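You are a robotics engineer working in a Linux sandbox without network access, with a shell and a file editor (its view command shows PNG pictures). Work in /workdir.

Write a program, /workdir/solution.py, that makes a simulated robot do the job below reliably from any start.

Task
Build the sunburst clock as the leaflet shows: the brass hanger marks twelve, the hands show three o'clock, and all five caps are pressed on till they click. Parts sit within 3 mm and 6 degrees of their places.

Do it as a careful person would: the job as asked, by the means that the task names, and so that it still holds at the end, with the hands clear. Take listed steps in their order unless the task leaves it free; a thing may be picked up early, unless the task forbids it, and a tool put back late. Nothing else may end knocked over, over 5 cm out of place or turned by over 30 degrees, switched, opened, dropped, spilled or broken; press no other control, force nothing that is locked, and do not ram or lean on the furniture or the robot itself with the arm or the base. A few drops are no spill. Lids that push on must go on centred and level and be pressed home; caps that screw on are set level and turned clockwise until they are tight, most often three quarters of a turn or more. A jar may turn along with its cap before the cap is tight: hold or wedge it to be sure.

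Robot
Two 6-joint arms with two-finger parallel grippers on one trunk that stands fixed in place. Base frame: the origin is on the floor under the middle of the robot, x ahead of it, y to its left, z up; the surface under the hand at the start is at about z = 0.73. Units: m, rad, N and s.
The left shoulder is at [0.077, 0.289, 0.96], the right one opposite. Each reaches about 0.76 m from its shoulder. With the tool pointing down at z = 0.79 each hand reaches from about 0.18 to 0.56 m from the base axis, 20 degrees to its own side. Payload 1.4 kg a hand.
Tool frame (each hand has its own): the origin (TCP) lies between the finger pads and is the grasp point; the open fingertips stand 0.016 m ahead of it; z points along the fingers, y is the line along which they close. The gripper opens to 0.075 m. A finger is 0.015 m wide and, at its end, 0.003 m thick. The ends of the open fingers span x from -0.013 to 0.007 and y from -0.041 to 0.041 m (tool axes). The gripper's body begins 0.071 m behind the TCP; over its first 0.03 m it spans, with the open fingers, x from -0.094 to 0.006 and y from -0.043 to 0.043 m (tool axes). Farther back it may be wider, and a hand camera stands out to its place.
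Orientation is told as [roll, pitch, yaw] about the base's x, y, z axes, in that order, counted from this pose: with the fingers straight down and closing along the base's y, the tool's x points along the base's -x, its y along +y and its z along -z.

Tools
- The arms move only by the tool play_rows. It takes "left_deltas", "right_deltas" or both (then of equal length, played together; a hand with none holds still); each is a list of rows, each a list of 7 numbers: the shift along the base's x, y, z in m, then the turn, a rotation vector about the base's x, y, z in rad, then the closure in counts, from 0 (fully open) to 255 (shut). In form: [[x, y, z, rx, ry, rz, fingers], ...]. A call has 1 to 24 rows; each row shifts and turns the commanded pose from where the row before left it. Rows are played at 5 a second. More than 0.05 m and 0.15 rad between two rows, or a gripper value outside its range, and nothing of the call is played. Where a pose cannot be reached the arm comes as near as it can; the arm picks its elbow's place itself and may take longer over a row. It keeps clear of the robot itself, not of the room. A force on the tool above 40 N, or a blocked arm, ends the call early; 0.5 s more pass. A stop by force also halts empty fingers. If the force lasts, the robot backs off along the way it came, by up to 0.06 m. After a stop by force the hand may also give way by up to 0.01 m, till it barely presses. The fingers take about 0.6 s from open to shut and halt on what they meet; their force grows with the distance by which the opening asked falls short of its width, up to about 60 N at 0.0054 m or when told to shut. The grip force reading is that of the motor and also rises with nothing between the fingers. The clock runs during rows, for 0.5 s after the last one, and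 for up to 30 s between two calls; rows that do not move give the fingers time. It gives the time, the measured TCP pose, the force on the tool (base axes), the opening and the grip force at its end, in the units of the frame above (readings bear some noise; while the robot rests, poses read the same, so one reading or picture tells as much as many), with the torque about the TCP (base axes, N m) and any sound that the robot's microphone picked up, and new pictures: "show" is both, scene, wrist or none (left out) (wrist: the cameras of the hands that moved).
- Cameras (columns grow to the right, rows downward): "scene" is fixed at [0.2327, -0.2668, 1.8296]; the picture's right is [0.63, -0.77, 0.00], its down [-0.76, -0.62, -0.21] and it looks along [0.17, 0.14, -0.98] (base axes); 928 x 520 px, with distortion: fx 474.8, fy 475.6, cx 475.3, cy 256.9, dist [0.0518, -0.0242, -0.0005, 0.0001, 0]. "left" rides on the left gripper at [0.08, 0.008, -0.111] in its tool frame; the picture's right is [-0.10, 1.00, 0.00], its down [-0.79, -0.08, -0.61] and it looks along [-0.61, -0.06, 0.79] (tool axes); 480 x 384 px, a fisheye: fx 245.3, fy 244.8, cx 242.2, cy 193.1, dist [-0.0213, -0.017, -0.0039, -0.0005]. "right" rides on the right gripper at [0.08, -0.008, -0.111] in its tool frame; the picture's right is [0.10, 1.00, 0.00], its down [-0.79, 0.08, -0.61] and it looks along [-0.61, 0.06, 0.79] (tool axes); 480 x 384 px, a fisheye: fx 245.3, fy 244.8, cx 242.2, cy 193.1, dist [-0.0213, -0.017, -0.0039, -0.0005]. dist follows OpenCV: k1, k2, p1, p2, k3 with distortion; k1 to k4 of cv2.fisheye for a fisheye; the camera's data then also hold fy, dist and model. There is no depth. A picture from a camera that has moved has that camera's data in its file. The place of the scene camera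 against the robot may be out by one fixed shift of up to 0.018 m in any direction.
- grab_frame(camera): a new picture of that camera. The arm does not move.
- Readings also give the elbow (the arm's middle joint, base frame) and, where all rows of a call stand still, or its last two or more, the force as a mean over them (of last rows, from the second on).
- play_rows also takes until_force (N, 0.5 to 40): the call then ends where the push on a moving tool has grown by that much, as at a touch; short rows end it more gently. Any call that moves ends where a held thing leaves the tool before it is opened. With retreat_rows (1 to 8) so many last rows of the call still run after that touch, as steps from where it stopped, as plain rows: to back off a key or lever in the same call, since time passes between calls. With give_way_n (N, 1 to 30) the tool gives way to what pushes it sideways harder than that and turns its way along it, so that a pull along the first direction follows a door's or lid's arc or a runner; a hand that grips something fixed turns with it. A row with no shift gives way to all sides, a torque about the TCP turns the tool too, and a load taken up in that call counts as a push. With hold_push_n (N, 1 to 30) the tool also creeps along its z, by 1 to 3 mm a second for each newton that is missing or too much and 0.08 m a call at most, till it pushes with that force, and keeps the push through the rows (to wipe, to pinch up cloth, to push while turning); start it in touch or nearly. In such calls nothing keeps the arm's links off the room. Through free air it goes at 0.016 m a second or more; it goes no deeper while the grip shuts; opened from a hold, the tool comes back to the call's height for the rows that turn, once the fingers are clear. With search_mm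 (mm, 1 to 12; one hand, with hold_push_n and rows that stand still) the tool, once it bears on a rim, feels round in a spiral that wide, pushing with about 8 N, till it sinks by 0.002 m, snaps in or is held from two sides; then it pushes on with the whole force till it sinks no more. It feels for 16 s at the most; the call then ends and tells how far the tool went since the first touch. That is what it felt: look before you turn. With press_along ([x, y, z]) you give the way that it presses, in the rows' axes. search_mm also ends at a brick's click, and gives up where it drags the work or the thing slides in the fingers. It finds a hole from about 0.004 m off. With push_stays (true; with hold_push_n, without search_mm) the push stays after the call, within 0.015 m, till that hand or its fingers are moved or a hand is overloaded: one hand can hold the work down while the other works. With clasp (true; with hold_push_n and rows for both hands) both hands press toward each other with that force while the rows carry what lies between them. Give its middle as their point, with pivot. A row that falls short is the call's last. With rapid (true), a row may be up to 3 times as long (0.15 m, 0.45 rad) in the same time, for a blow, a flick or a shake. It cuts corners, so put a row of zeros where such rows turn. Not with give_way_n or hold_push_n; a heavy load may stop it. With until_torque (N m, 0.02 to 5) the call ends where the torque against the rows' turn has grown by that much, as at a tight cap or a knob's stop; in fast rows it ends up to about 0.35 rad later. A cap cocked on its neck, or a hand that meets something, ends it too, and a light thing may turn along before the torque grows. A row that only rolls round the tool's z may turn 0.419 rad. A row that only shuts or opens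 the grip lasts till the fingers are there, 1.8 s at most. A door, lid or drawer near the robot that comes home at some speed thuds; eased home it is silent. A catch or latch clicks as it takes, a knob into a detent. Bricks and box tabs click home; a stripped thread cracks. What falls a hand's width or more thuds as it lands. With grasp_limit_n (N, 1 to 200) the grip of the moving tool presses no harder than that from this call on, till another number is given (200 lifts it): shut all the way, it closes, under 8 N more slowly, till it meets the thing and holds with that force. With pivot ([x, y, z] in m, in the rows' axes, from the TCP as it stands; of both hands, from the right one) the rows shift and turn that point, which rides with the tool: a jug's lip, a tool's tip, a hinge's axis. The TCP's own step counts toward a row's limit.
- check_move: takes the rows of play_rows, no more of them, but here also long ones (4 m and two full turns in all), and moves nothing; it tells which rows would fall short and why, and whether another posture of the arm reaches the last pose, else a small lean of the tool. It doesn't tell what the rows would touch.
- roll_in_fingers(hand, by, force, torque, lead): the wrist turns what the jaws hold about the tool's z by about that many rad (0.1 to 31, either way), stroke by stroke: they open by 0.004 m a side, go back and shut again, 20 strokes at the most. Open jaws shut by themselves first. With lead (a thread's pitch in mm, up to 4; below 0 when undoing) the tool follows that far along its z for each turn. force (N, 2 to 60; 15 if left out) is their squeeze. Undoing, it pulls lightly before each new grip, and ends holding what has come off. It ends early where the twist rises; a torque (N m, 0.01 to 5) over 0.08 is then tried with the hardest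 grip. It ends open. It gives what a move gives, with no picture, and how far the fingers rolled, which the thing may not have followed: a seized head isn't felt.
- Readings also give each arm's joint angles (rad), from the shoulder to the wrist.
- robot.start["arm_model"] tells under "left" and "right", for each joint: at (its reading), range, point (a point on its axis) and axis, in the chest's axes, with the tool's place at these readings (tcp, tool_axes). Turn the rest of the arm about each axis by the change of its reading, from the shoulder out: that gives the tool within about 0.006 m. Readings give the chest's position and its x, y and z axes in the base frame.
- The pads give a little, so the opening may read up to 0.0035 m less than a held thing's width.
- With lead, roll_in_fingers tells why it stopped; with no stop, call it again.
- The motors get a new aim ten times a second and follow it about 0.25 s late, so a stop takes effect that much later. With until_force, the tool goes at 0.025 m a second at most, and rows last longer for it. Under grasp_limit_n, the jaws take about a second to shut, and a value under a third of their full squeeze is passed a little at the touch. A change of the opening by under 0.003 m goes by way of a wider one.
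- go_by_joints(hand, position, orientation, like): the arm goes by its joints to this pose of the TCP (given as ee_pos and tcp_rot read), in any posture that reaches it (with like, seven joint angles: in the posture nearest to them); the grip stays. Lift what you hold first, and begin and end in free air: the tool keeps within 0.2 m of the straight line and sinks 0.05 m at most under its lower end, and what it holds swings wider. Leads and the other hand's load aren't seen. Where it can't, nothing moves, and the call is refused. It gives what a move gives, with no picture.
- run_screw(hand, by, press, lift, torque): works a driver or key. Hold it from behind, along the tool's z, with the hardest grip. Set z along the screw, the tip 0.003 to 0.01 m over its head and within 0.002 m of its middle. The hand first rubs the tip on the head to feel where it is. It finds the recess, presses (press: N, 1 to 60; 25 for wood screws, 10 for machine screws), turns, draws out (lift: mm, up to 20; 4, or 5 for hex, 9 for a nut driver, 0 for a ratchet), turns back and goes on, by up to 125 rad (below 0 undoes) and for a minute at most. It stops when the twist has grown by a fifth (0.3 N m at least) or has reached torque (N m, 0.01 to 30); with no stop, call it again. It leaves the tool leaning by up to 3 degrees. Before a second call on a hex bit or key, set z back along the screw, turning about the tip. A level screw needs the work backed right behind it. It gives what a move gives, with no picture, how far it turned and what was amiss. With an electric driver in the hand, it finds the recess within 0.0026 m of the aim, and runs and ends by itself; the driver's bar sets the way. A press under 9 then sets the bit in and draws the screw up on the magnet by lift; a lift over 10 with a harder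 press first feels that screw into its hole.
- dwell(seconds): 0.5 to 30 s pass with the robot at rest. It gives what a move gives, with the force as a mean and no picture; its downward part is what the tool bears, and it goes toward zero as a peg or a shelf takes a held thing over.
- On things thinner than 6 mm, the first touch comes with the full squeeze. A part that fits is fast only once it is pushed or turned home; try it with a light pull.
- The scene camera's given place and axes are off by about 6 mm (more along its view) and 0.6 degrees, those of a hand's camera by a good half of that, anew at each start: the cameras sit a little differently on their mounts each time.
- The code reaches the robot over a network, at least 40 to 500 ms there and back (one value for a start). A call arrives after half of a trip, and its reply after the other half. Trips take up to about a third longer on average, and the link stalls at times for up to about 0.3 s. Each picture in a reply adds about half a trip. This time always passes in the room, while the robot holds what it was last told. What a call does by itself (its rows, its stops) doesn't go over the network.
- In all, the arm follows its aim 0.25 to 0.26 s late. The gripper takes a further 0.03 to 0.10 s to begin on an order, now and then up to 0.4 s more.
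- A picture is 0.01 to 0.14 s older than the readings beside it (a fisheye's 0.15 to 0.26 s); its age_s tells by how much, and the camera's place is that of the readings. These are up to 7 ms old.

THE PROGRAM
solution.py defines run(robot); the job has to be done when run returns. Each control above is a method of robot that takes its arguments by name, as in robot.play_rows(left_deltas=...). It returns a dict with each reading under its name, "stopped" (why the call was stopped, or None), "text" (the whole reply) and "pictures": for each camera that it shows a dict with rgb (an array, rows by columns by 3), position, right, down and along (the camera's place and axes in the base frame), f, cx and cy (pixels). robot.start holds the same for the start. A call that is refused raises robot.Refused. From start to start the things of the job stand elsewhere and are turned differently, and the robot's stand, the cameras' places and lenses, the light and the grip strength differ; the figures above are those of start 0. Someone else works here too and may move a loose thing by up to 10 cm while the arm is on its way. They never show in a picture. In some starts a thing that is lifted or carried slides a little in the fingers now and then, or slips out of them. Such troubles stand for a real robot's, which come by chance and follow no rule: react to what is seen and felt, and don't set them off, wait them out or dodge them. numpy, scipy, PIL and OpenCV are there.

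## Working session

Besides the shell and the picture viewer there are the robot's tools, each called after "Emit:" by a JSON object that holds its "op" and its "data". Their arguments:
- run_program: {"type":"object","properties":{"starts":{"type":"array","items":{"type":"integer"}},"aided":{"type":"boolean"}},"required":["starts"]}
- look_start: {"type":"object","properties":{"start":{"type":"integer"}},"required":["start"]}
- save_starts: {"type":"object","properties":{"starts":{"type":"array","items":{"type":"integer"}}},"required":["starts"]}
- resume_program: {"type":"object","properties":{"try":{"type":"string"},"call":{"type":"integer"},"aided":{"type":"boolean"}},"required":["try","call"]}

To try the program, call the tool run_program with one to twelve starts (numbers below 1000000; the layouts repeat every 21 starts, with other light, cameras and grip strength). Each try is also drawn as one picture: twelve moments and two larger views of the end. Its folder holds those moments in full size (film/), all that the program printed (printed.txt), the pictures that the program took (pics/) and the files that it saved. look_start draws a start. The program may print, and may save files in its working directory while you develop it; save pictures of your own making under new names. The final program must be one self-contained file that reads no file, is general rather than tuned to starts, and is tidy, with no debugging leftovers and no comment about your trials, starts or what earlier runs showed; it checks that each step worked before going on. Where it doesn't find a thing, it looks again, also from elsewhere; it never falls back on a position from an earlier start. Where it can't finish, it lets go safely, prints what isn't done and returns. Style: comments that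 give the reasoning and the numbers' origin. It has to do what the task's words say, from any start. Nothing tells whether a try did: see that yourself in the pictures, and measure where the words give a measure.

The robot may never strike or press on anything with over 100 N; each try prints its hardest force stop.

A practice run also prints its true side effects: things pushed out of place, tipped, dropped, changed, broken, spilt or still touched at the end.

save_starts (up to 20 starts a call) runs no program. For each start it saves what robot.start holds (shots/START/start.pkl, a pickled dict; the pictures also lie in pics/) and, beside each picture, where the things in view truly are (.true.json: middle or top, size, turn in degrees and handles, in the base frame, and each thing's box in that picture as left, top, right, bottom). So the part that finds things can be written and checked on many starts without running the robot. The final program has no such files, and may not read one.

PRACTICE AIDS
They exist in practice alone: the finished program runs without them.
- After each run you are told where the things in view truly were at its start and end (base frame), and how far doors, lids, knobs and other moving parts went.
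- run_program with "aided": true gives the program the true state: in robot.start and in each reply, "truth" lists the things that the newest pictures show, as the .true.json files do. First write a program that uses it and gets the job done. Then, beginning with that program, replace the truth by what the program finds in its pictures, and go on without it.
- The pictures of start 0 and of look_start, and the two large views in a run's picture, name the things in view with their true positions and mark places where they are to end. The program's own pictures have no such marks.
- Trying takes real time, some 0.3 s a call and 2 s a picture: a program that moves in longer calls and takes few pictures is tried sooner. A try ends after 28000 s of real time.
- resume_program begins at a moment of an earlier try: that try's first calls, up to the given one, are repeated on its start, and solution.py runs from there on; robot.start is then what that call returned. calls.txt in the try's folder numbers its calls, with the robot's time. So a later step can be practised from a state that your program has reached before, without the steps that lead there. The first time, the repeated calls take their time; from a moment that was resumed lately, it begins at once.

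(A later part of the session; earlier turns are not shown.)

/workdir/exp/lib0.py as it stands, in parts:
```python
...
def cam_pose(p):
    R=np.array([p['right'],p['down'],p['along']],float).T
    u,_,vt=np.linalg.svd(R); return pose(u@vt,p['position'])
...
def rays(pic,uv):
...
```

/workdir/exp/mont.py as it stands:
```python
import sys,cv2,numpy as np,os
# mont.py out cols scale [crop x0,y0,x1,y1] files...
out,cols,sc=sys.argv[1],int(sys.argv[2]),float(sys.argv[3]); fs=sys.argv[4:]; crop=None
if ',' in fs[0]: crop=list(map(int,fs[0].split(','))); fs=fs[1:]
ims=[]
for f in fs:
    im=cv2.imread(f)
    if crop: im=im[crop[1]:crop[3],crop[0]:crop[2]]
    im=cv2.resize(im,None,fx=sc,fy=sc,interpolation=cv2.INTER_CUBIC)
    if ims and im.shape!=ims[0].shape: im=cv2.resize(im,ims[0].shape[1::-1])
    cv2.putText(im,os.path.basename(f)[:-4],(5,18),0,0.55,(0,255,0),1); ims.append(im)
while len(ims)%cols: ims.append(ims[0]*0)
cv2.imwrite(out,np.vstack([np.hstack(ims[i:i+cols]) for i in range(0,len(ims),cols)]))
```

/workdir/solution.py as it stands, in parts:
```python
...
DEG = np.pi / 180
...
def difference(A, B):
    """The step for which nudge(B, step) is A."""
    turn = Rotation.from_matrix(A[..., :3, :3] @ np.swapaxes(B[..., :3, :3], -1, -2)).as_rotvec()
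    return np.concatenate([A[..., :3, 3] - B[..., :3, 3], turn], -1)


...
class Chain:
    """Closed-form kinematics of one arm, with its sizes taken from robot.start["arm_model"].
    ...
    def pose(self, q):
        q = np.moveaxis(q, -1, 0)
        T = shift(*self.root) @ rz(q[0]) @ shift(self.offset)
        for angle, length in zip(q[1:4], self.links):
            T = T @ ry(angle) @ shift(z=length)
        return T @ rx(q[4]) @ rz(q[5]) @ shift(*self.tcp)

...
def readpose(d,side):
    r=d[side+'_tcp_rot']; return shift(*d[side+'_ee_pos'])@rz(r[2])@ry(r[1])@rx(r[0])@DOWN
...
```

View /workdir/view/m.png

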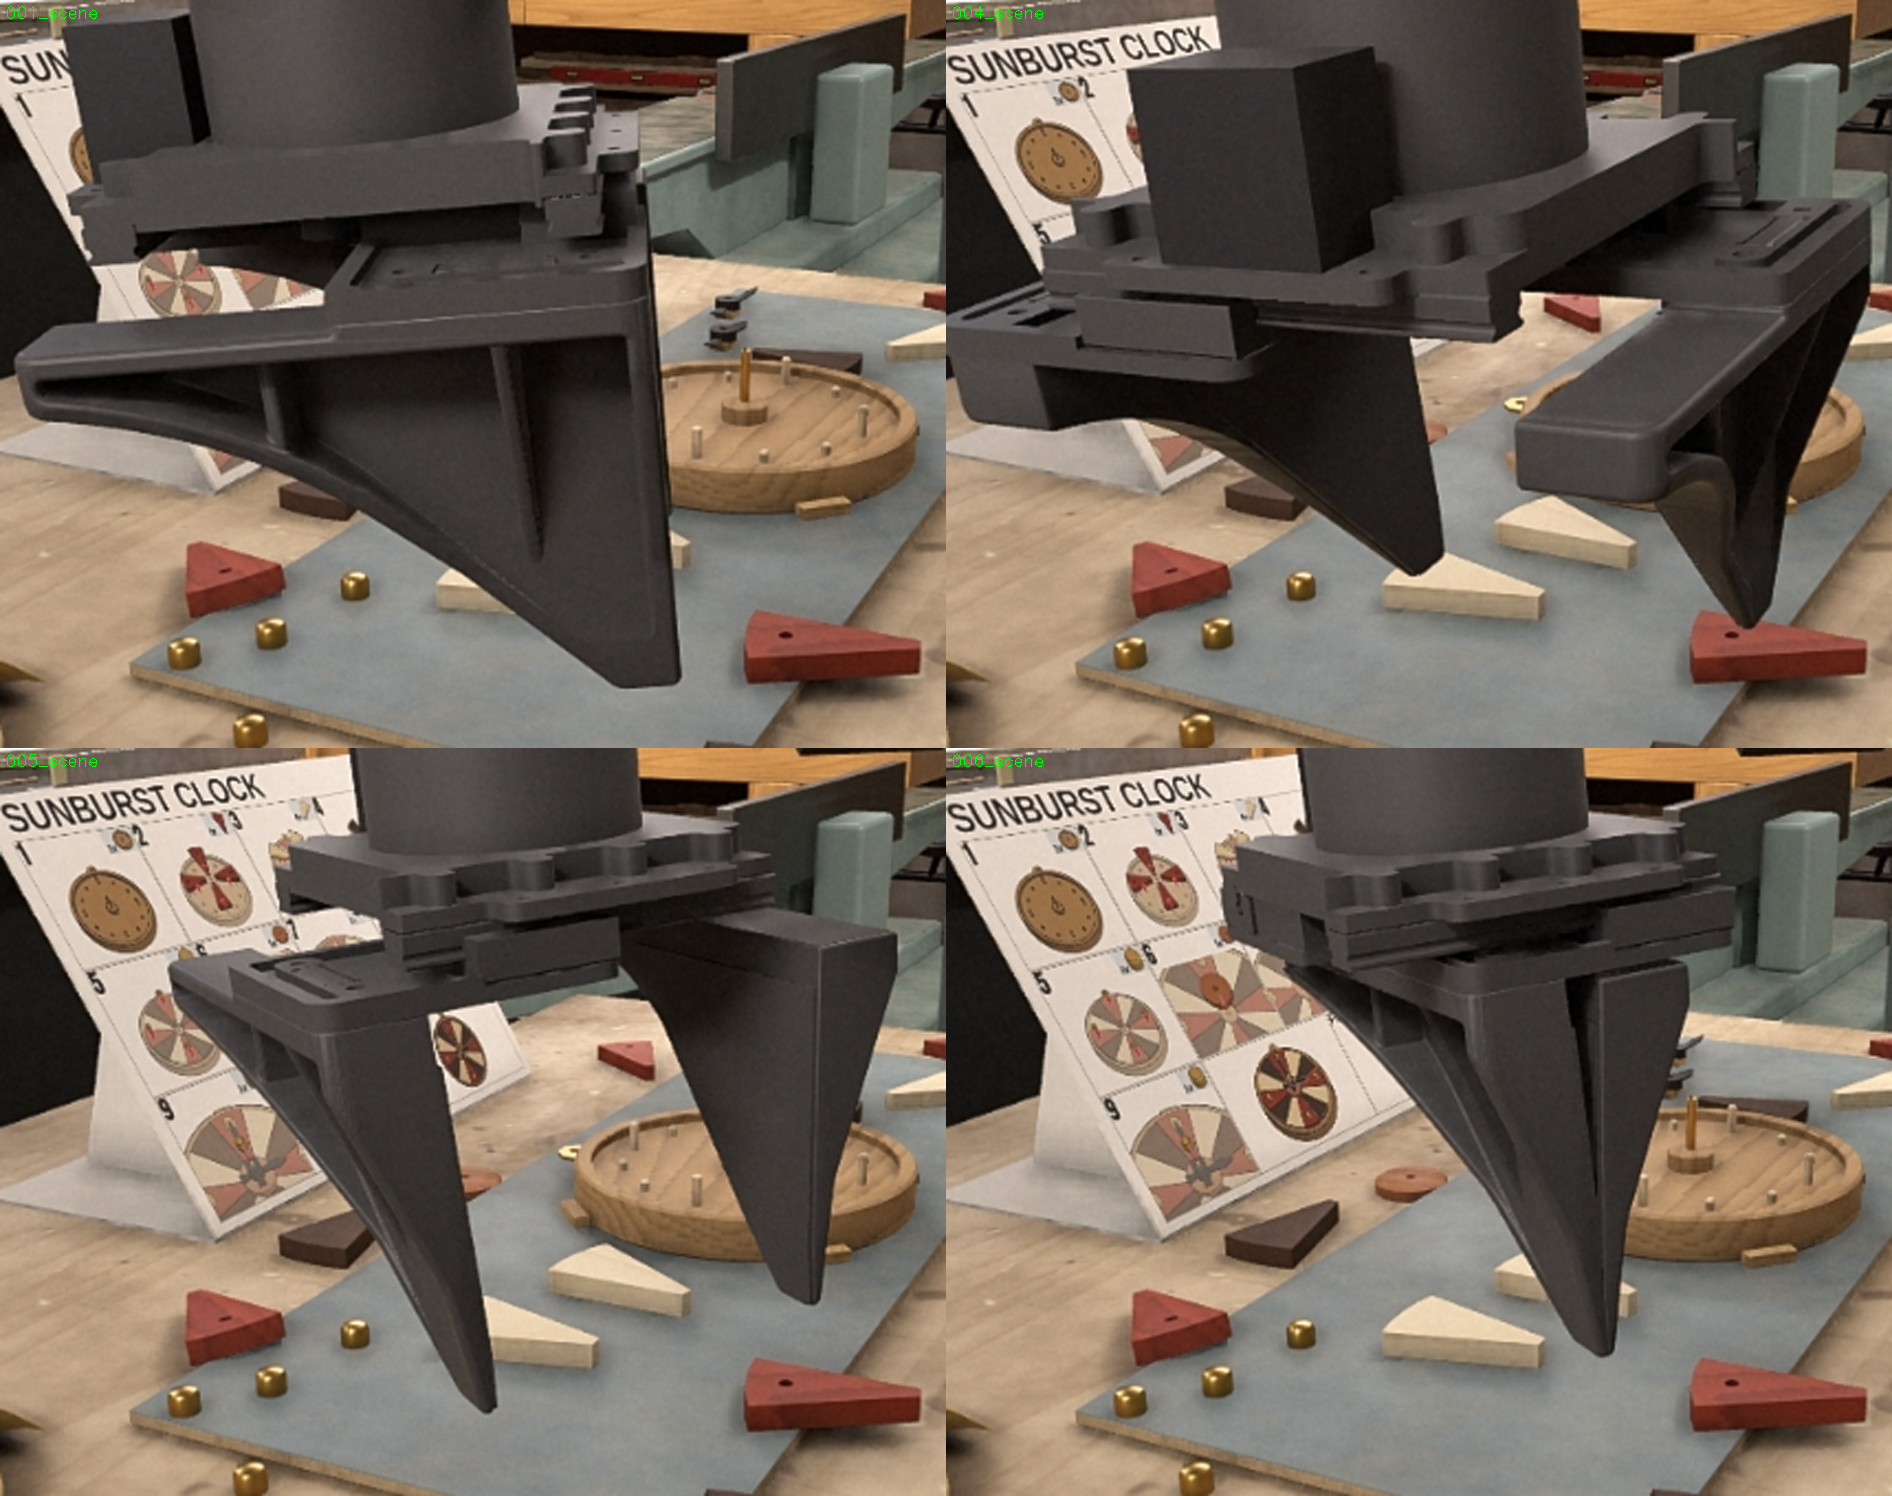

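View /workdir/view/m2.png

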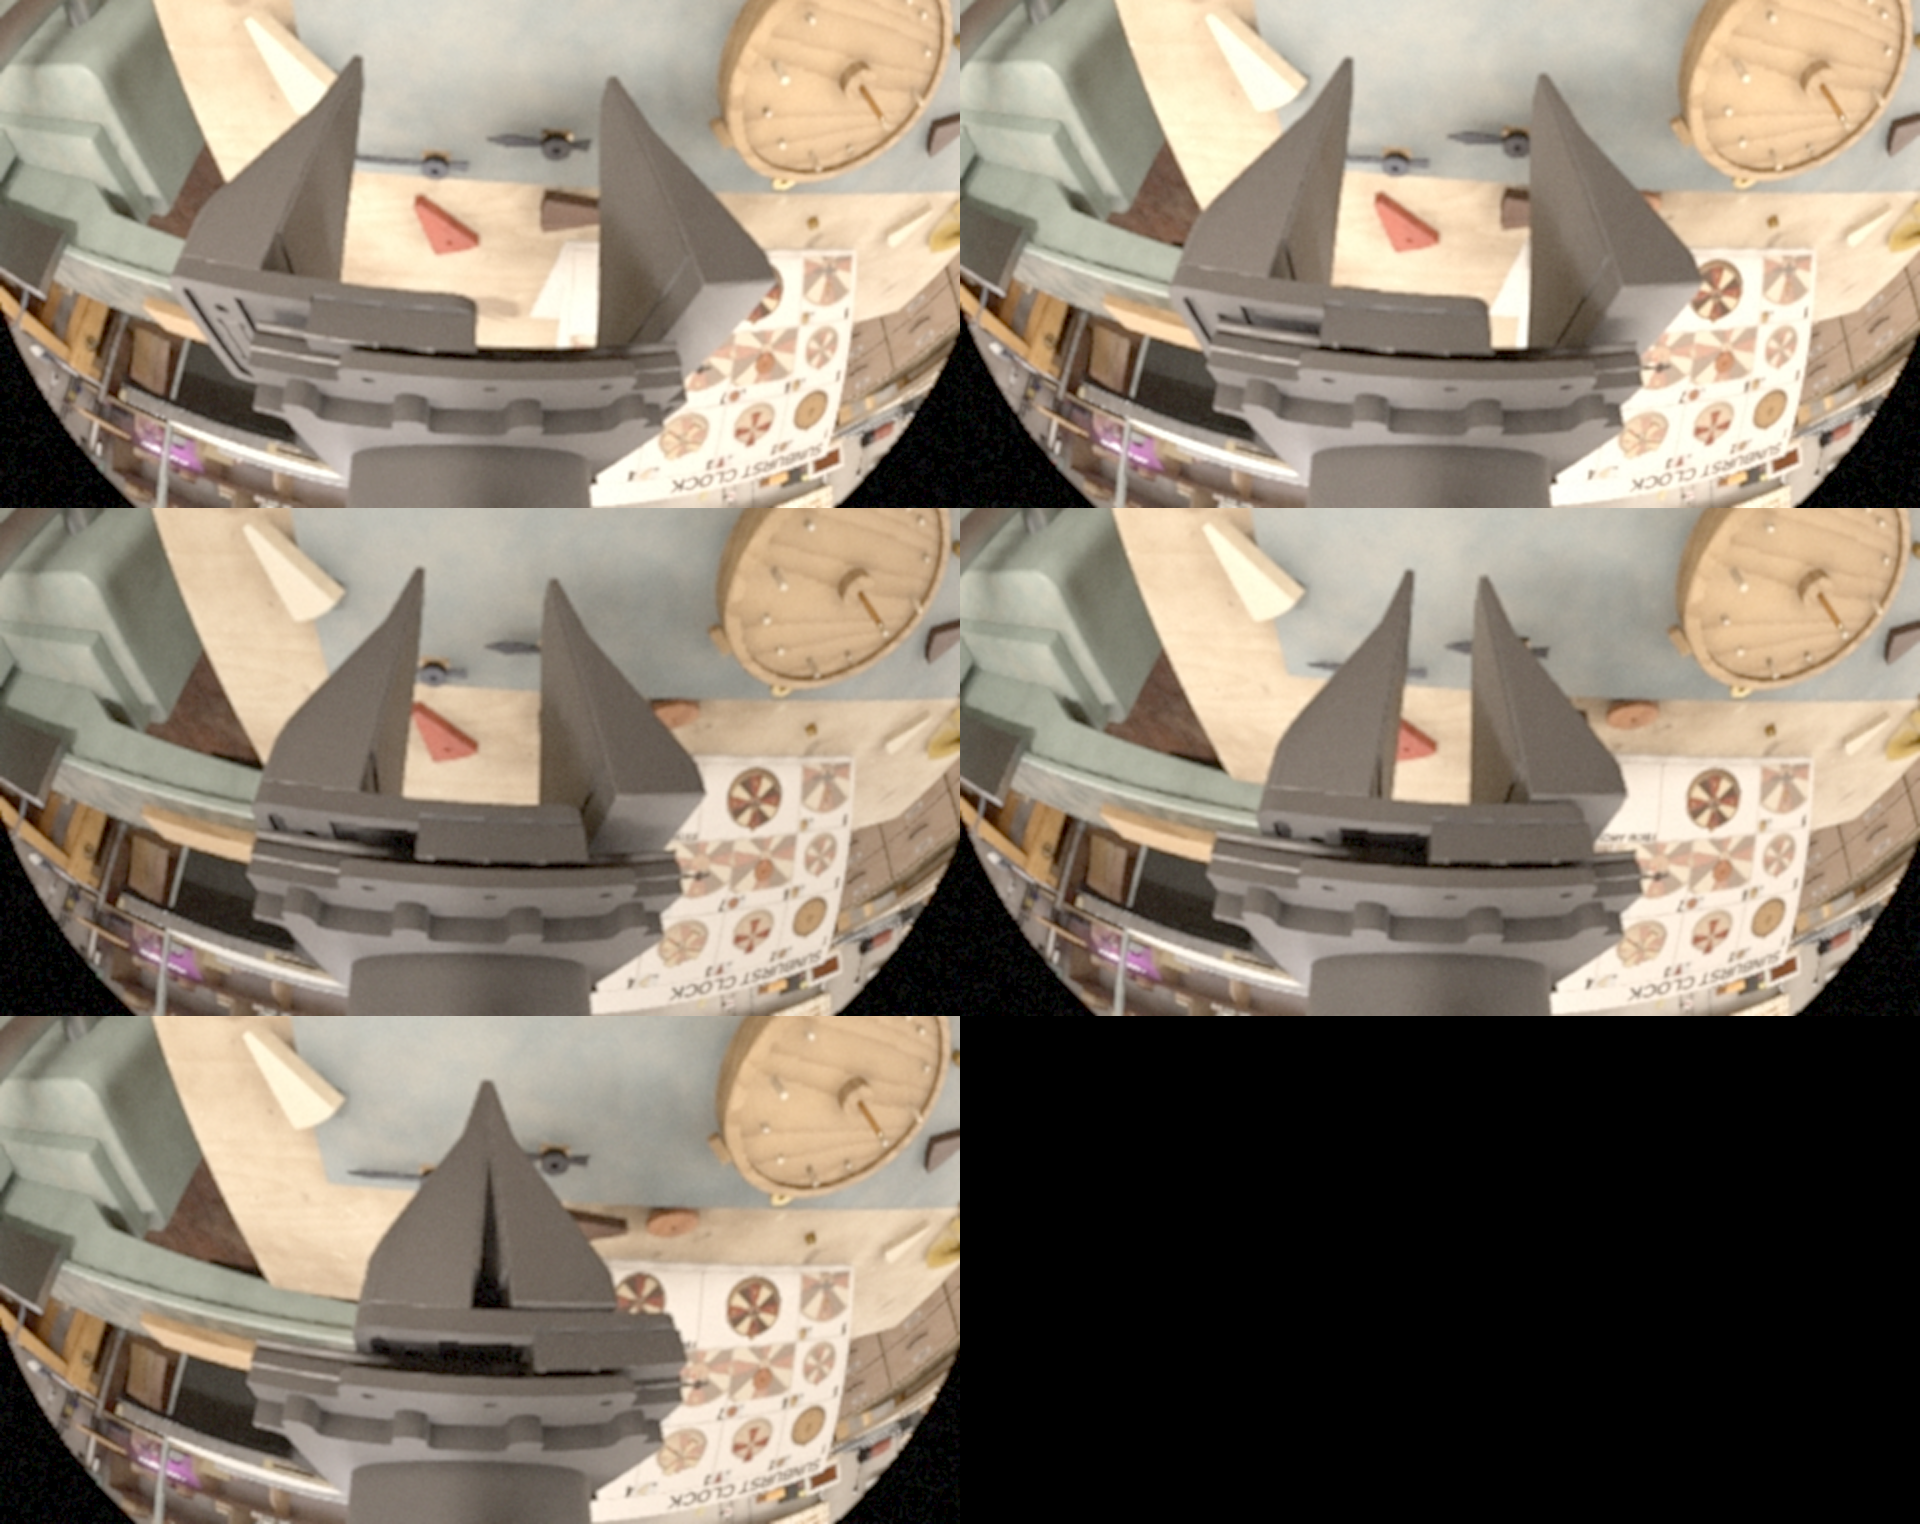

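```bash
cd /workdir; cat > /tmp/a.py <<'E'
import pickle,numpy as np,sys
sys.path.insert(0,'exp'); sys.path.insert(0,'.')
from lib0 import *
from solution import readpose
np.set_printoptions(precision=1,suppress=True,linewidth=170)
L=[e for e in pickle.load(open('runs/006_start4/log.pkl','rb')) if e['tag'] in('side','cam')]
def back(i,pts,axis,val,off=(0,0)):
    e=L[i]; pic=e['d']['pictures']['scene']; T=np.linalg.inv(readpose(e['d'],'left'))@cam_pose(pic)
    uv=(np.array(pts,float)-off)/2.2+[190,60]
    d=rays(pic,uv)@T[:3,:3].T
    print('cam in tool',T[:3,3]*1e3)
    return (T[:3,3]+d*((val-T[axis,3])/d[:,axis])[:,None])*1e3
P=back(0,[(681,684),(616,688),(540,632),(440,560),(340,497),(260,462),(160,432),(35,416),(17,360),(650,290),(664,480)],1,.041)
print(P); print(P-P[0]+[7,0,16])
# back face, picture 005: right finger's back face
P=back(4,[(819,1302),(813,1302),(826,1215),(850,1130),(876,1040),(895,975),(895,935),(820,947),(815,1150),(496,1410),(487,1412),(440,1020),(330,1040)],0,.007,(0,748))
print(P); print(P-P[0]+[7,-40.5,16])
E
python3 /tmp/a.py; python3 exp/mont.py view/m.png 1 2 runs/006_start4/pics/007_scene.png
```

```text
cam in tool [  11.7  276.  -131.1]
[[ 12.3  41.   -3.1]
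 [  1.   41.   -2.2]
 [-11.9  41.  -12.9]
 [-28.4  41.  -26.3]
 [-44.5  41.  -37.8]
 [-57.3  41.  -44. ]
 [-73.3  41.  -49.2]
 [-93.4  41.  -52. ]
 [-95.   41.  -61.6]
 [  7.4  41.  -72.9]
 [  9.5  41.  -40.8]]
[[   7.     0.    16. ]
 [  -4.3   -0.    16.8]
 [ -17.2   -0.     6.1]
 [ -33.7   -0.    -7.3]
 [ -49.8    0.   -18.7]
 [ -62.6   -0.   -24.9]
 [ -78.6   -0.   -30.2]
 [ -98.7   -0.   -33. ]
 [-100.3   -0.   -42.5]
 [   2.1   -0.   -53.8]
 [   4.2   -0.   -21.7]]
cam in tool [ 243.1  131.4 -132.1]
[[  7.  -45.   -0.8]
 [  7.  -43.4  -1.2]
 [  7.  -45.7 -20.1]
 [  7.  -50.7 -37.6]
 [  7.  -56.1 -55.7]
 [  7.  -59.8 -68.4]
 [  7.  -59.2 -76.4]
 [  7.  -41.3 -75.8]
 [  7.  -42.2 -34.7]
 [  7.   29.1   5.2]
 [  7.   31.    5.2]
 [  7.   37.1 -70.7]
 [  7.   56.4 -69.7]]
[[  7.  -40.5  16. ]
 [  7.  -39.   15.7]
 [  7.  -41.3  -3.3]
 [  7.  -46.3 -20.8]
 [  7.  -51.6 -38.9]
 [  7.  -55.4 -51.6]
 [  7.  -54.8 -59.6]
 [  7.  -36.8 -58.9]
 [  7.  -37.8 -17.9]
 [  7.   33.6  22.1]
 [  7.   35.4  22. ]
 [  7.   41.5 -53.9]
 [  7.   60.9 -52.8]]
```

View /workdir/view/m.png

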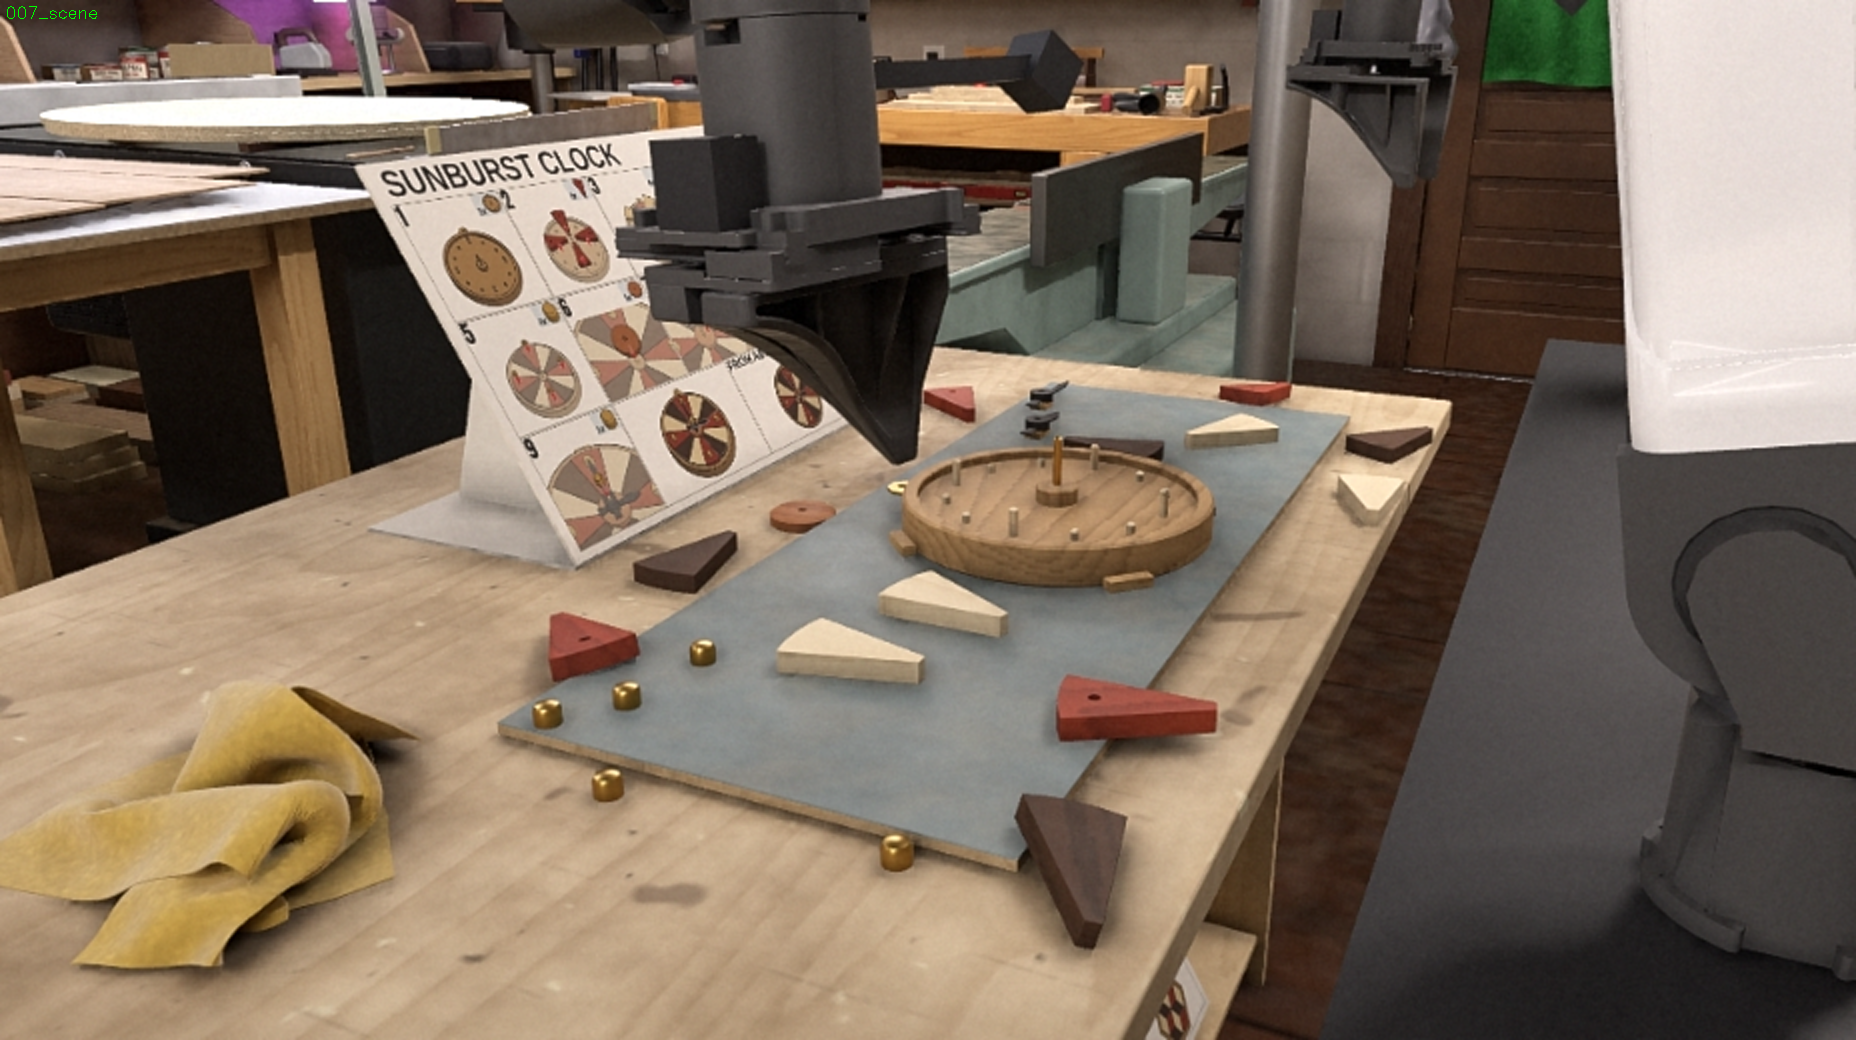

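```bash
cd /workdir
cat > /tmp/a.py <<'E'
import pickle,numpy as np,sys
sys.path.insert(0,'.')
from solution import *
np.set_printoptions(precision=3,suppress=True,linewidth=170)
L=pickle.load(open('runs/006_start4/log.pkl','rb'))
st=pickle.load(open('shots/4/start.pkl','rb')); k=Chain(st,'right')
X=[];Y=[]
for e in L:
    if e['side']=='right' and e['tag'] in('fine','ilc up','ilc down','up','down'):
        q=e['q']; J=np.array([difference(k.pose(q+1e-5*v),k.pose(q))*1e5 for v in np.eye(6)]).T
        w=np.r_[e['d']['right_ft_force'],e['d']['right_torque']]
        X.append(e['qc']-q); Y.append(J.T@w)
X=np.array(X);Y=np.array(Y)
for j in range(6):
    p=np.polyfit(X[:,j],Y[:,j],1); print(j,p,np.corrcoef(X[:,j],Y[:,j])[0,1],np.std(Y[:,j]-np.polyval(p,X[:,j])),'offset deg',-p[1]/p[0]/DEG)
print(L[-12]['d']['text'])
# camera cube
sys.path.insert(0,'exp'); from lib0 import rays,cam_pose
e=[e for e in L if e['tag']=='cam'][0]; pic=e['d']['pictures']['scene']; T=np.linalg.inv(readpose(e['d'],'left'))@cam_pose(pic)
print(T[:3,3])
def bp(pts,y):
    d=rays(pic,np.array(pts)/2)@T[:3,:3].T; return (T[:3,3]+d*((y-T[1,3])/d[:,1])[:,None])*1e3
print(bp([(917,458),(895,463)],0)); print(bp([(1057,31),(1083,72),(1060,110),(1030,112),(1000,88),(1012,35),(880,85),(880,62)],.008))
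E
python3 /tmp/a.py
```

```text
0 [-34.984  -0.009] -0.32892825891431576 0.25994189379206334 offset deg -0.014760779613133069
1 [-9.01   0.068] -0.142932161641787 0.7617845788229283 offset deg 0.4347672285061693
2 [-88.961   0.092] -0.7135688323168005 0.9298780677017761 offset deg 0.059552267231512475
3 [55.218 -0.053] 0.4046980797206726 0.8501027663853569 offset deg 0.05448906697920026
4 [-3.665 -0.01 ] -0.11892943772859166 0.11001715104261084 offset deg -0.1610522691942864
5 [-3.382 -0.009] -0.13260193547435498 0.10076409029434624 offset deg -0.15538778681589868
clock: 148.2
left_ee_pos: [0.359, 0.2498, 0.9509]
left_tcp_rot: [-0.003, 0.003, 1.304]
left_ft_force: [0.6, 1.1, -0.1]
left_torque: [-0.01, 0.01, 0.02]
left_width: 0.0
left_grasp_force: 35.4
left_joint angles: [0.023, 0.152, 0.0, 1.778, 1.21, 1.567, 1.326]
left_elbow: [0.1201, 0.2991, 1.2211]
right_ee_pos: [0.403, -0.3292, 0.7543]
right_tcp_rot: [-0.005, -0.009, 0.006]
right_ft_force: [0.6, 0.3, 0.9]
right_torque: [0.01, -0.01, -0.01]
right_width: 0.0
right_grasp_force: 38.3
right_joint angles: [-0.072, 0.721, 0.0, 1.796, 0.614, 1.576, -0.079]
right_elbow: [0.254, -0.3139, 1.1583]
right joints allow a turn about the tool's z of: [2.094, -1.92]
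chest position: [0.0001, -0.0, 0.96]
chest axes: [[1.0, 0.0, 0.0], [0.0, 1.0, 0.0], [0.0, 0.0, 1.0]]
stopped in row 12 (right hand): the force on the tool changed by as much as was asked; the commanded pose now lies on the row's line, as far along as the tool got
[-0.368  0.339 -0.153]
[[12.328  0.     8.05 ]
 [-0.224  0.     6.963]]
[[  86.811    8.    -145.156]
 [ 104.761    8.    -129.821]
 [  89.945    8.    -116.362]
 [  70.59     8.    -116.672]
 [  52.077    8.    -126.086]
 [  58.925    8.    -144.19 ]
 [ -12.575    8.    -129.692]
 [ -12.326    8.    -136.903]]
```

```bash
cd /workdir; cat > /tmp/b.py <<'E'
import pickle,numpy as np,sys,json,glob
sys.path.insert(0,'.')
from solution import *
print(glob.glob('shots/0/*'),glob.glob('shots/0/pics/*'))
def truth(s):
    out={}
    for f in glob.glob(f'shots/{s}/pics/*.true.json'):
        j=json.load(open(f)); j=j if isinstance(j,list) else j.get('things',j)
        for t in j: out[(t['name'],tuple(t['middle']))]=t
    return list(out.values())
print(json.load(open(glob.glob('shots/0/pics/*.true.json')[0]))[:1] if 1 else 0)
E
python3 /tmp/b.py 2>&1 | cut -c1-900
```

```text
['shots/0/start.pkl', 'shots/0/pics'] ['shots/0/pics/000_scene.png', 'shots/0/pics/000_left.json', 'shots/0/pics/000_left.png', 'shots/0/pics/000_scene.json', 'shots/0/pics/000_scene.true.json', 'shots/0/pics/000_right.true.json', 'shots/0/pics/000_right.png', 'shots/0/pics/000_left.true.json', 'shots/0/pics/000_right.json']
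Traceback (most recent call last):
  File "/tmp/b.py", line 11, in <module>
    print(json.load(open(glob.glob('shots/0/pics/*.true.json')[0]))[:1] if 1 else 0)
          ~~~~~~~~~~~~~~~~~~~~~~~~~~~~~~~~~~~~~~~~~~~~~~~~~~~~~~~~~^^^^
KeyError: slice(None, 1, None)
```

```bash
cd /workdir; head -c 900 shots/0/pics/000_scene.true.json; echo; cat > exp/tr.py <<'E'
import json,glob,numpy as np
def truth(s):
    out={}
    for f in glob.glob(f'/workdir/shots/{s}/pics/*.true.json'):
        j=json.load(open(f))
        if isinstance(j,dict): j=[v for v in j.values() if isinstance(v,list)][0]
        for t in j: out[(t['name'],tuple(t['middle']))]=t
    return list(out.values())
E
cat > /tmp/b.py <<'E'
import sys; sys.path.insert(0,'exp')
from tr import *
for s in range(21):
    T=truth(s); o=[]
    for t in T:
        p=np.array(t['middle']); r=[np.hypot(p[0]-.06,p[1]-y) for y in(.3,-.3)]; i=np.argmin(r)
        az=np.degrees(np.arctan2(p[1]-(.3,-.3)[i],p[0]-.06))
        k=[k for k in t if 'turn' in k][0]
        if r[i]>.575 and 'hand' not in t['name']: o.append(f"{t['name'].split()[0 if 'wedge' in t['name'] else -1][:3]}({p[0]:.2f},{p[1]:.2f},z{p[2]*1e3-730:.0f}) r{r[i]*1e3:.0f} a{(t[k]-az+180)%360-180:.0f}")
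    print(s,len(T),'; '.join(o))
E
python3 /tmp/b.py
```

```text
{"time_s": 0.0, "things": [{"name": "padauk clock wedge", "centre": [0.675, 0.078, 0.737], "size": [0.083, 0.051, 0.014], "yaw": 14.0, "tilt": 0, "foot_top_z": [0.73, 0.744], "box": [475, 109, 500, 144]}, {"name": "maple clock wedge", "centre": [0.39, -0.619, 0.742], "size": [0.083, 0.051, 0.014], "yaw": 107.0, "tilt": 8, "foot_top_z": [0.729, 0.755], "box": [630, 393, 672, 423]}, {"name": "walnut clock wedge", "centre": [0.379, 0.06, 0.746], "size": [0.083, 0.051, 0.014], "yaw": -52.0, "tilt": 0, "foot_top_z": [0.739, 0.753], "box": [391, 210, 428, 233]}, {"name": "padauk clock wedge", "centre": [0.521, -0.587, 0.746], "size": [0.083, 0.051, 0.014], "yaw": 26.0, "tilt": 0, "foot_top_z": [0.739, 0.753], "box": [665, 334, 691, 374]}, {"name": "maple clock wedge", "centre": [0.478, 0.221, 0.744], "size": [0.083, 0.051, 0.014], "yaw": 16.0, "tilt": 12, "foot_top_z": [0.73, 0.758], "box": [3Traceback (most recent call last):
  File "/tmp/b.py", line 4, in <module>
    T=truth(s); o=[]
  File "/workdir/exp/tr.py", line 7, in truth
    for t in j: out[(t['name'],tuple(t['middle']))]=t
                                     ~^^^^^^^^^^
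KeyError: 'middle'
```

```bash
cd /workdir; sed -i "s/'middle'/'centre'/g" exp/tr.py /tmp/b.py; sed -i "s/k=\[k for k in t if 'turn' in k\]\[0\]/k='yaw'/" /tmp/b.py; python3 /tmp/b.py
```

```text
0 16 pad(0.68,0.08,z7) r654 a34
1 16 pad(0.70,-0.50,z7) r666 a44; map(0.69,0.13,z7) r655 a-19; wal(0.66,-0.36,z7) r604 a-80; ros(0.65,-0.28,z10) r587 a-0
2 16 pad(0.71,0.16,z7) r664 a142; wal(0.63,0.00,z16) r641 a-119; map(0.67,-0.45,z7) r625 a-95; ros(0.66,-0.25,z5) r598 a-171
3 16 ros(0.66,-0.30,z5) r595 a-68
4 16 pad(0.65,0.12,z12) r616 a163; wal(0.67,-0.03,z7) r663 a65; pad(0.68,-0.48,z7) r641 a-33; ros(0.65,-0.14,z5) r610 a173
5 16 map(0.69,0.11,z7) r654 a-160; map(0.68,-0.56,z7) r677 a106
6 16 pad(0.67,-0.56,z7) r660 a-83; map(0.65,0.12,z10) r618 a-81; ros(0.67,-0.19,z5) r623 a8
7 16 map(0.66,0.09,z10) r637 a-104; ros(0.63,-0.40,z12) r580 a-35
8 16 pad(0.68,0.15,z7) r637 a-51; map(0.65,0.04,z12) r645 a-109; ros(0.67,-0.58,z5) r672 a-14
9 16 ros(0.66,-0.19,z5) r608 a133; cap(0.66,-0.08,z6) r644 a-96
10 16 pad(0.68,0.03,z7) r677 a-34; cap(0.66,-0.09,z6) r633 a140
11 16 wal(0.66,-0.06,z12) r642 a160; pad(0.66,-0.21,z7) r610 a-105; map(0.66,0.16,z7) r621 a99; ros(0.66,-0.38,z5) r602 a168
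12 16 pad(0.66,-0.57,z7) r654 a-69; map(0.68,0.05,z7) r668 a-63; wal(0.65,-0.46,z10) r606 a110; ros(0.67,-0.08,z5) r647 a76; cap(0.62,-0.02,z15) r626 a-42
13 16 map(0.68,0.15,z7) r633 a-175; ros(0.67,-0.40,z5) r622 a-78; cap(0.65,-0.16,z6) r609 a-37
14 16 pad(0.60,-0.02,z16) r608 a135; map(0.68,0.16,z7) r632 a-25; ros(0.67,-0.12,z5) r631 a-136
15 16 pad(0.68,0.14,z7) r642 a80; wal(0.65,0.03,z12) r650 a-154; ros(0.66,-0.21,z5) r602 a-49
16 16 map(0.69,-0.60,z7) r695 a145; map(0.65,-0.42,z12) r605 a11; map(0.69,0.07,z7) r669 a-153; cap(0.65,0.01,z6) r660 a-70
17 16 wal(0.57,-0.03,z16) r582 a58; wal(0.65,-0.42,z13) r602 a-162; ros(0.65,-0.49,z5) r620 a-74; cap(0.65,0.01,z6) r662 a164
18 16 wal(0.63,-0.06,z7) r617 a-119; pad(0.60,0.05,z13) r595 a34; map(0.46,-0.73,z7) r587 a-112
19 16 wal(0.64,-0.24,z11) r583 a84; ros(0.74,-0.44,z5) r697 a75
20 16 wal(0.60,0.09,z16) r578 a7; ros(0.68,-0.52,z5) r652 a168
```

```bash
cd /workdir; cat exp/kin3.py; cat exp/cal1.py; cat shots/0/pics/000_right.json; OMP_NUM_THREADS=1 bash -c 'cd exp; python3 kin3.py' | tail -30
```

```text
import sys; sys.path.insert(0,'/workdir/exp')
from vis0 import *
from scipy.optimize import least_squares
np.set_printoptions(precision=1,suppress=True,linewidth=220,formatter={'float':lambda x:'%5.2f'%x})
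O,par=pickle.load(open('/workdir/exp/cal3.pkl','rb'))
for s in (1,2,3,4):
  st=pickle.load(open(f'/workdir/shots/{s}/start.pkl','rb'))
  for side in ('right','left'):
    K=Kin(st,side); S=[o for o in O if o['s']==s and o['side']==side]
    for o in S:
        d=o['e']['d']; q=np.array(d[side+'_joint angles'])[K.J]; F,J,ax,pt=K.fk(q,True)
        M=pose(rpy(d[side+'_tcp_rot']),d[side+'_ee_pos']); C=cam_pose(d['pictures'][side])
        o['q']=q;o['M']=M;o['Tt']=o['T']@inv(C)@M;o['J']=J; o['F']=inv(F)@M
        g=np.array([0,0,-1.]); cg=app(F,np.array([-.044,0,-.11]))
        ms=[(1.,(pt[1]+pt[2])/2,1),(1.,(pt[2]+pt[3])/2,2),(.6,pt[3],2),(.4,pt[4],3),(.9,cg,5)]
        o['tau']=np.array([sum(m*np.cross(c-pt[j],g)@ax[j] for m,c,l in ms if l>=j) for j in range(6)])
        o['ft']=J.T@np.r_[d[side+'_ft_force'],d[side+'_torque']]
    for name,use in (('shift',[0,1,2]),('shift+flex',[0,1,2,4]),('shift+rot',[0,1,2,3]),('all',[0,1,2,3,4,5])):
      sc=np.r_[[.1]*6,[.003]*3,[.006]*3,[.03]*3,[.03 if 3 in use else 1e-7]*3,[.1 if 4 in use else 1e-7]*6,[.003 if 5 in use else 1e-7]*6]
      def res(y):
        x=y*sc; r=[]
        for o in S:
            P=nudge(K.fk(o['q']+x[:6]+x[18:24]*o['tau']+x[24:30]*np.tanh(o['ft']*3))@o['F'],np.r_[x[12:15],0,0,0]); P=pose(rotv(x[15:18]),[0,0,0])@P@pose(rotv(x[9:12]),x[6:9])
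            r.append(np.r_[(o['Tt'][:3,3]-P[:3,3])*1e3,np.degrees(logr(o['Tt'][:3,:3]@P[:3,:3].T))*3]*2)
        return np.r_[np.concatenate(r),y]
      r=least_squares(res,np.zeros(30),loss='soft_l1',max_nfev=15); x=r.x*sc
      e=r.fun[:-30].reshape(-1,6)/[1,1,1,3,3,3]/2
      print(s,side[0],'%10s'%name,'mad',1.48*np.median(np.abs(e),0),*(('dq',np.degrees(x[:6]),'mnt',x[6:9]*1e3,np.degrees(x[9:12]),'sh',x[12:15]*1e3) if name=='shift' else ('flex',np.degrees(x[18:24]),'bl',np.degrees(x[24:30])) if name=='all' else ()))
import sys; sys.path.insert(0,'/workdir/exp')
from vis0 import *
np.set_printoptions(precision=2,suppress=True,linewidth=160)
Tb=pose(np.eye(3),[0.46,-0.187,0.739]); EB=base_model(PAR); EM=mat_model(PAR)
gx,gy=np.meshgrid(np.arange(.28,.66,.012),np.arange(-.64,.26,.012)); G=np.stack([gx.ravel(),gy.ravel(),0*gx.ravel()+.739],1)
q=G-Tb[:3,3]; inb=np.hypot(q[:,0],q[:,1])<.111; G[inb,2]=.755
sign=np.where((q[:,0]>-.14)&(q[:,0]<.16)&(abs(q[:,1])<.405)&~inb,1.,-1.)
OUT=[]
for s in (1,2,3,4):
  L=pickle.load(open(f'/workdir/runs/005_start{s}/log.pkl','rb')); st=pickle.load(open(f'/workdir/shots/{s}/start.pkl','rb'))
  truth={}
  for e in L:
    for t in e['d'].get('truth') or []: truth[tuple(t['centre'])]=t
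  for side in ('right','left'):
    Es=[e for e in L if e['tag']=='cal' and side in (e['d'].get('pictures') or {})]
    mask=finger_mask([e['d']['pictures'][side] for e in Es]); V=[View(e['d']['pictures'][side],mask) for e in Es]
    B=[cv2.GaussianBlur(np.tanh(((v.img[...,2]-v.img[...,0])/(v.img[...,2]+v.img[...,0]+10)+.11)*15),(0,0),2)*v.free for v in V]
    def camT(v,e,x):
        tcp=np.array(e['d'][side+'_ee_pos']); az=np.arctan2(tcp[1]-(.3 if side=='left' else -.3),tcp[0]-.06)
        R=rotv(Rz(az)@np.radians(x[:3])); return pose(R@v.T[:3,:3],tcp+R@(v.T[:3,3]-tcp)+Rz(az)@x[3:]*2e-3)
    def sc(x):
        t=0
        for v,e,b in list(zip(V,Es,B))[::2]:
            uv=project(v.pic,app(inv(camT(v,e,x)),G)).astype(np.float32)[None]
            t+=cv2.remap(b,uv[...,0],uv[...,1],cv2.INTER_LINEAR)[0]@sign
        return -t
    from scipy.optimize import minimize
    x=minimize(sc,np.zeros(6),method='Powell',options=dict(xtol=.05,ftol=1e-4)).x; print(s,side,x)
    for v,e in zip(V,Es):
        items=[('base',EB,Tb),('mat',EM,Tb)]
        for t in truth.values():
            if 'wedge' in t['name'] and t['tilt']==0: items.append((t,wedge_model(PAR,'pad' in t['name']),pose(Rz(np.radians(t['yaw'])),t['centre'])))
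        T=camT(v,e,x); tcp=np.array(e['d'][side+'_ee_pos']); W=pose(np.eye(3),tcp)
        E=np.vstack([np.hstack([app(inv(W)@To,M[:,:3]),M[:,3:6]@To[:3,:3].T,M[:,6:9]@To[:3,:3].T,M[:,9:12]@To[:3,:3].T,M[:,12:]]) for _,M,To in items])
        Tc,info=fit(v,E,inv(T)@W,(.005,.03),(12,8,5,3,2.5))
        OUT.append(dict(s=s,side=side,e=e,T=W@inv(Tc),truth=list(truth.values()),mask=mask,st=st['arm_model'],score=info['score']))
        if s==1 and side=='right' and e is Es[8]: cv2.imwrite('/workdir/view/a.png',draw(v,[(E,Tc)]))
    print(np.array([o['score'] for o in OUT[-len(V):]]))
pickle.dump(OUT,open('/workdir/exp/cal1.pkl','wb'))
{"position": [0.2605, -0.2071, 1.0731], "right": [-0.0973, 0.9952, 0.0087], "down": [0.7844, 0.0713, 0.6163], "along": [0.6127, 0.0668, -0.7875], "f": 245.3, "cx": 242.2, "cy": 193.1, "fy": 244.8, "dist": [-0.0213, -0.017, -0.0039, -0.0005], "model": "fisheye", "age_s": 0.216}1 r  shift+rot mad [ 0.59  1.08  0.44  0.10  0.11  0.23]
1 r        all mad [ 0.69  0.71  0.45  0.10  0.08  0.13] flex [ 0.00  0.50 -0.12  2.42  0.20 -0.01] bl [ 0.11 -0.01  0.03 -0.01  0.01  0.11]
1 l      shift mad [ 1.70  2.88  3.51  0.68  0.43  0.57] dq [ 1.79  0.56  0.77  1.39  3.54  0.58] mnt [-3.37  2.66  1.09] [ 0.07 -0.01 -0.02] sh [14.07  1.55  5.06]
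1 l shift+flex mad [ 1.98  2.31  3.01  0.70  0.26  0.58]
1 l  shift+rot mad [ 2.17  2.19  1.07  0.58  0.68  0.52]
1 l        all mad [ 0.63  1.84  1.49  0.52  0.55  0.50] flex [ 0.00  0.16  0.45 -4.62 -1.13  0.00] bl [ 0.33 -0.05  0.08 -0.00  0.23 -0.14]
2 r      shift mad [ 0.48  1.41  0.37  0.14  0.18  0.29] dq [ 0.22 -0.22  0.28  4.54  1.75 -2.70] mnt [ 2.35  1.85 -4.92] [-0.22 -0.17 -0.03] sh [18.35  4.64 -7.04]
2 r shift+flex mad [ 0.34  1.12  0.39  0.13  0.09  0.31]
2 r  shift+rot mad [ 0.37  0.78  0.45  0.13  0.15  0.33]
2 r        all mad [ 0.22  0.53  0.22  0.12  0.10  0.23] flex [ 0.00  0.65  0.07  7.43  0.49 -0.00] bl [ 0.14 -0.08 -0.03  0.04 -0.06 -0.03]
2 l      shift mad [ 0.45  0.63  0.98  0.20  0.07  0.17] dq [-0.48  0.38 -0.43 -2.37  0.18  0.82] mnt [-0.99 -0.64 -6.44] [ 0.16 -0.47 -0.00] sh [-12.70 -1.42  0.49]
2 l shift+flex mad [ 0.80  0.94  0.93  0.27  0.30  0.16]
2 l  shift+rot mad [ 0.58  0.44  0.72  0.07  0.13  0.15]
2 l        all mad [ 0.55  0.64  0.41  0.06  0.12  0.19] flex [-0.00  0.61 -0.37  4.82  2.53 -0.01] bl [ 0.07 -0.05  0.04 -0.04  0.01 -0.07]
3 r      shift mad [ 0.56  1.38  1.13  0.13  0.30  0.18] dq [-0.00 -0.22  0.54  2.58  1.21 -1.56] mnt [-4.09 -0.19 -2.49] [-0.68 -0.25  0.01] sh [13.23  3.95 -5.96]
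3 r shift+flex mad [ 0.77  0.74  0.83  0.16  0.14  0.17]
3 r  shift+rot mad [ 0.71  0.99  0.46  0.14  0.34  0.17]
3 r        all mad [ 0.40  0.64  0.32  0.12  0.25  0.13] flex [ 0.00  0.58 -0.36  4.94  0.58 -0.01] bl [ 0.18 -0.01 -0.04  0.01  0.04 -0.05]
3 l      shift mad [ 1.46  0.63  2.13  0.39  0.17  0.29] dq [ 0.77 -0.63  1.43 -3.39  1.73  2.58] mnt [-1.37 -1.81  3.94] [-0.14 -0.01  0.00] sh [-7.97  1.56  7.20]
3 l shift+flex mad [ 1.45  0.51  1.18  0.41  0.20  0.29]
3 l  shift+rot mad [ 1.46  0.78  2.31  0.28  0.16  0.29]
3 l        all mad [ 1.65  0.58  2.80  0.30  0.23  0.21] flex [-0.00 -0.68  4.81  1.75  0.22 -0.01] bl [-0.02  0.27 -0.03  0.01  0.03 -0.12]
4 r      shift mad [ 0.74  1.34  0.77  0.42  0.20  0.22] dq [-0.36 -0.20  0.44 -0.97 -0.91  3.36] mnt [-2.82  0.02 -5.31] [-0.00 -0.33  0.02] sh [ 0.18 -3.14 -4.32]
4 r shift+flex mad [ 0.50  1.32  0.74  0.40  0.16  0.22]
4 r  shift+rot mad [ 0.58  0.89  0.36  0.09  0.14  0.18]
4 r        all mad [ 0.39  0.76  0.29  0.06  0.09  0.19] flex [ 0.00  0.50  0.28  3.30 -0.49  0.01] bl [ 0.12 -0.07  0.06 -0.04  0.06 -0.01]
4 l      shift mad [ 0.60  2.03  4.03  0.43  0.60  0.39] dq [ 0.43 -0.03 -1.97  6.75  2.45  1.97] mnt [-1.00  2.16 -0.11] [-0.06  0.18 -0.03] sh [15.41 -2.73 -9.72]
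4 l shift+flex mad [ 2.15  1.60  2.74  0.31  0.80  0.36]
4 l  shift+rot mad [ 0.79  2.10  1.52  0.49  0.77  0.35]
4 l        all mad [ 0.54  2.47  1.60  0.31  0.28  0.34] flex [-0.00  1.01 -4.30 21.10  0.01 -0.00] bl [-0.06 -0.02  0.25  0.10  0.06  0.03]
```

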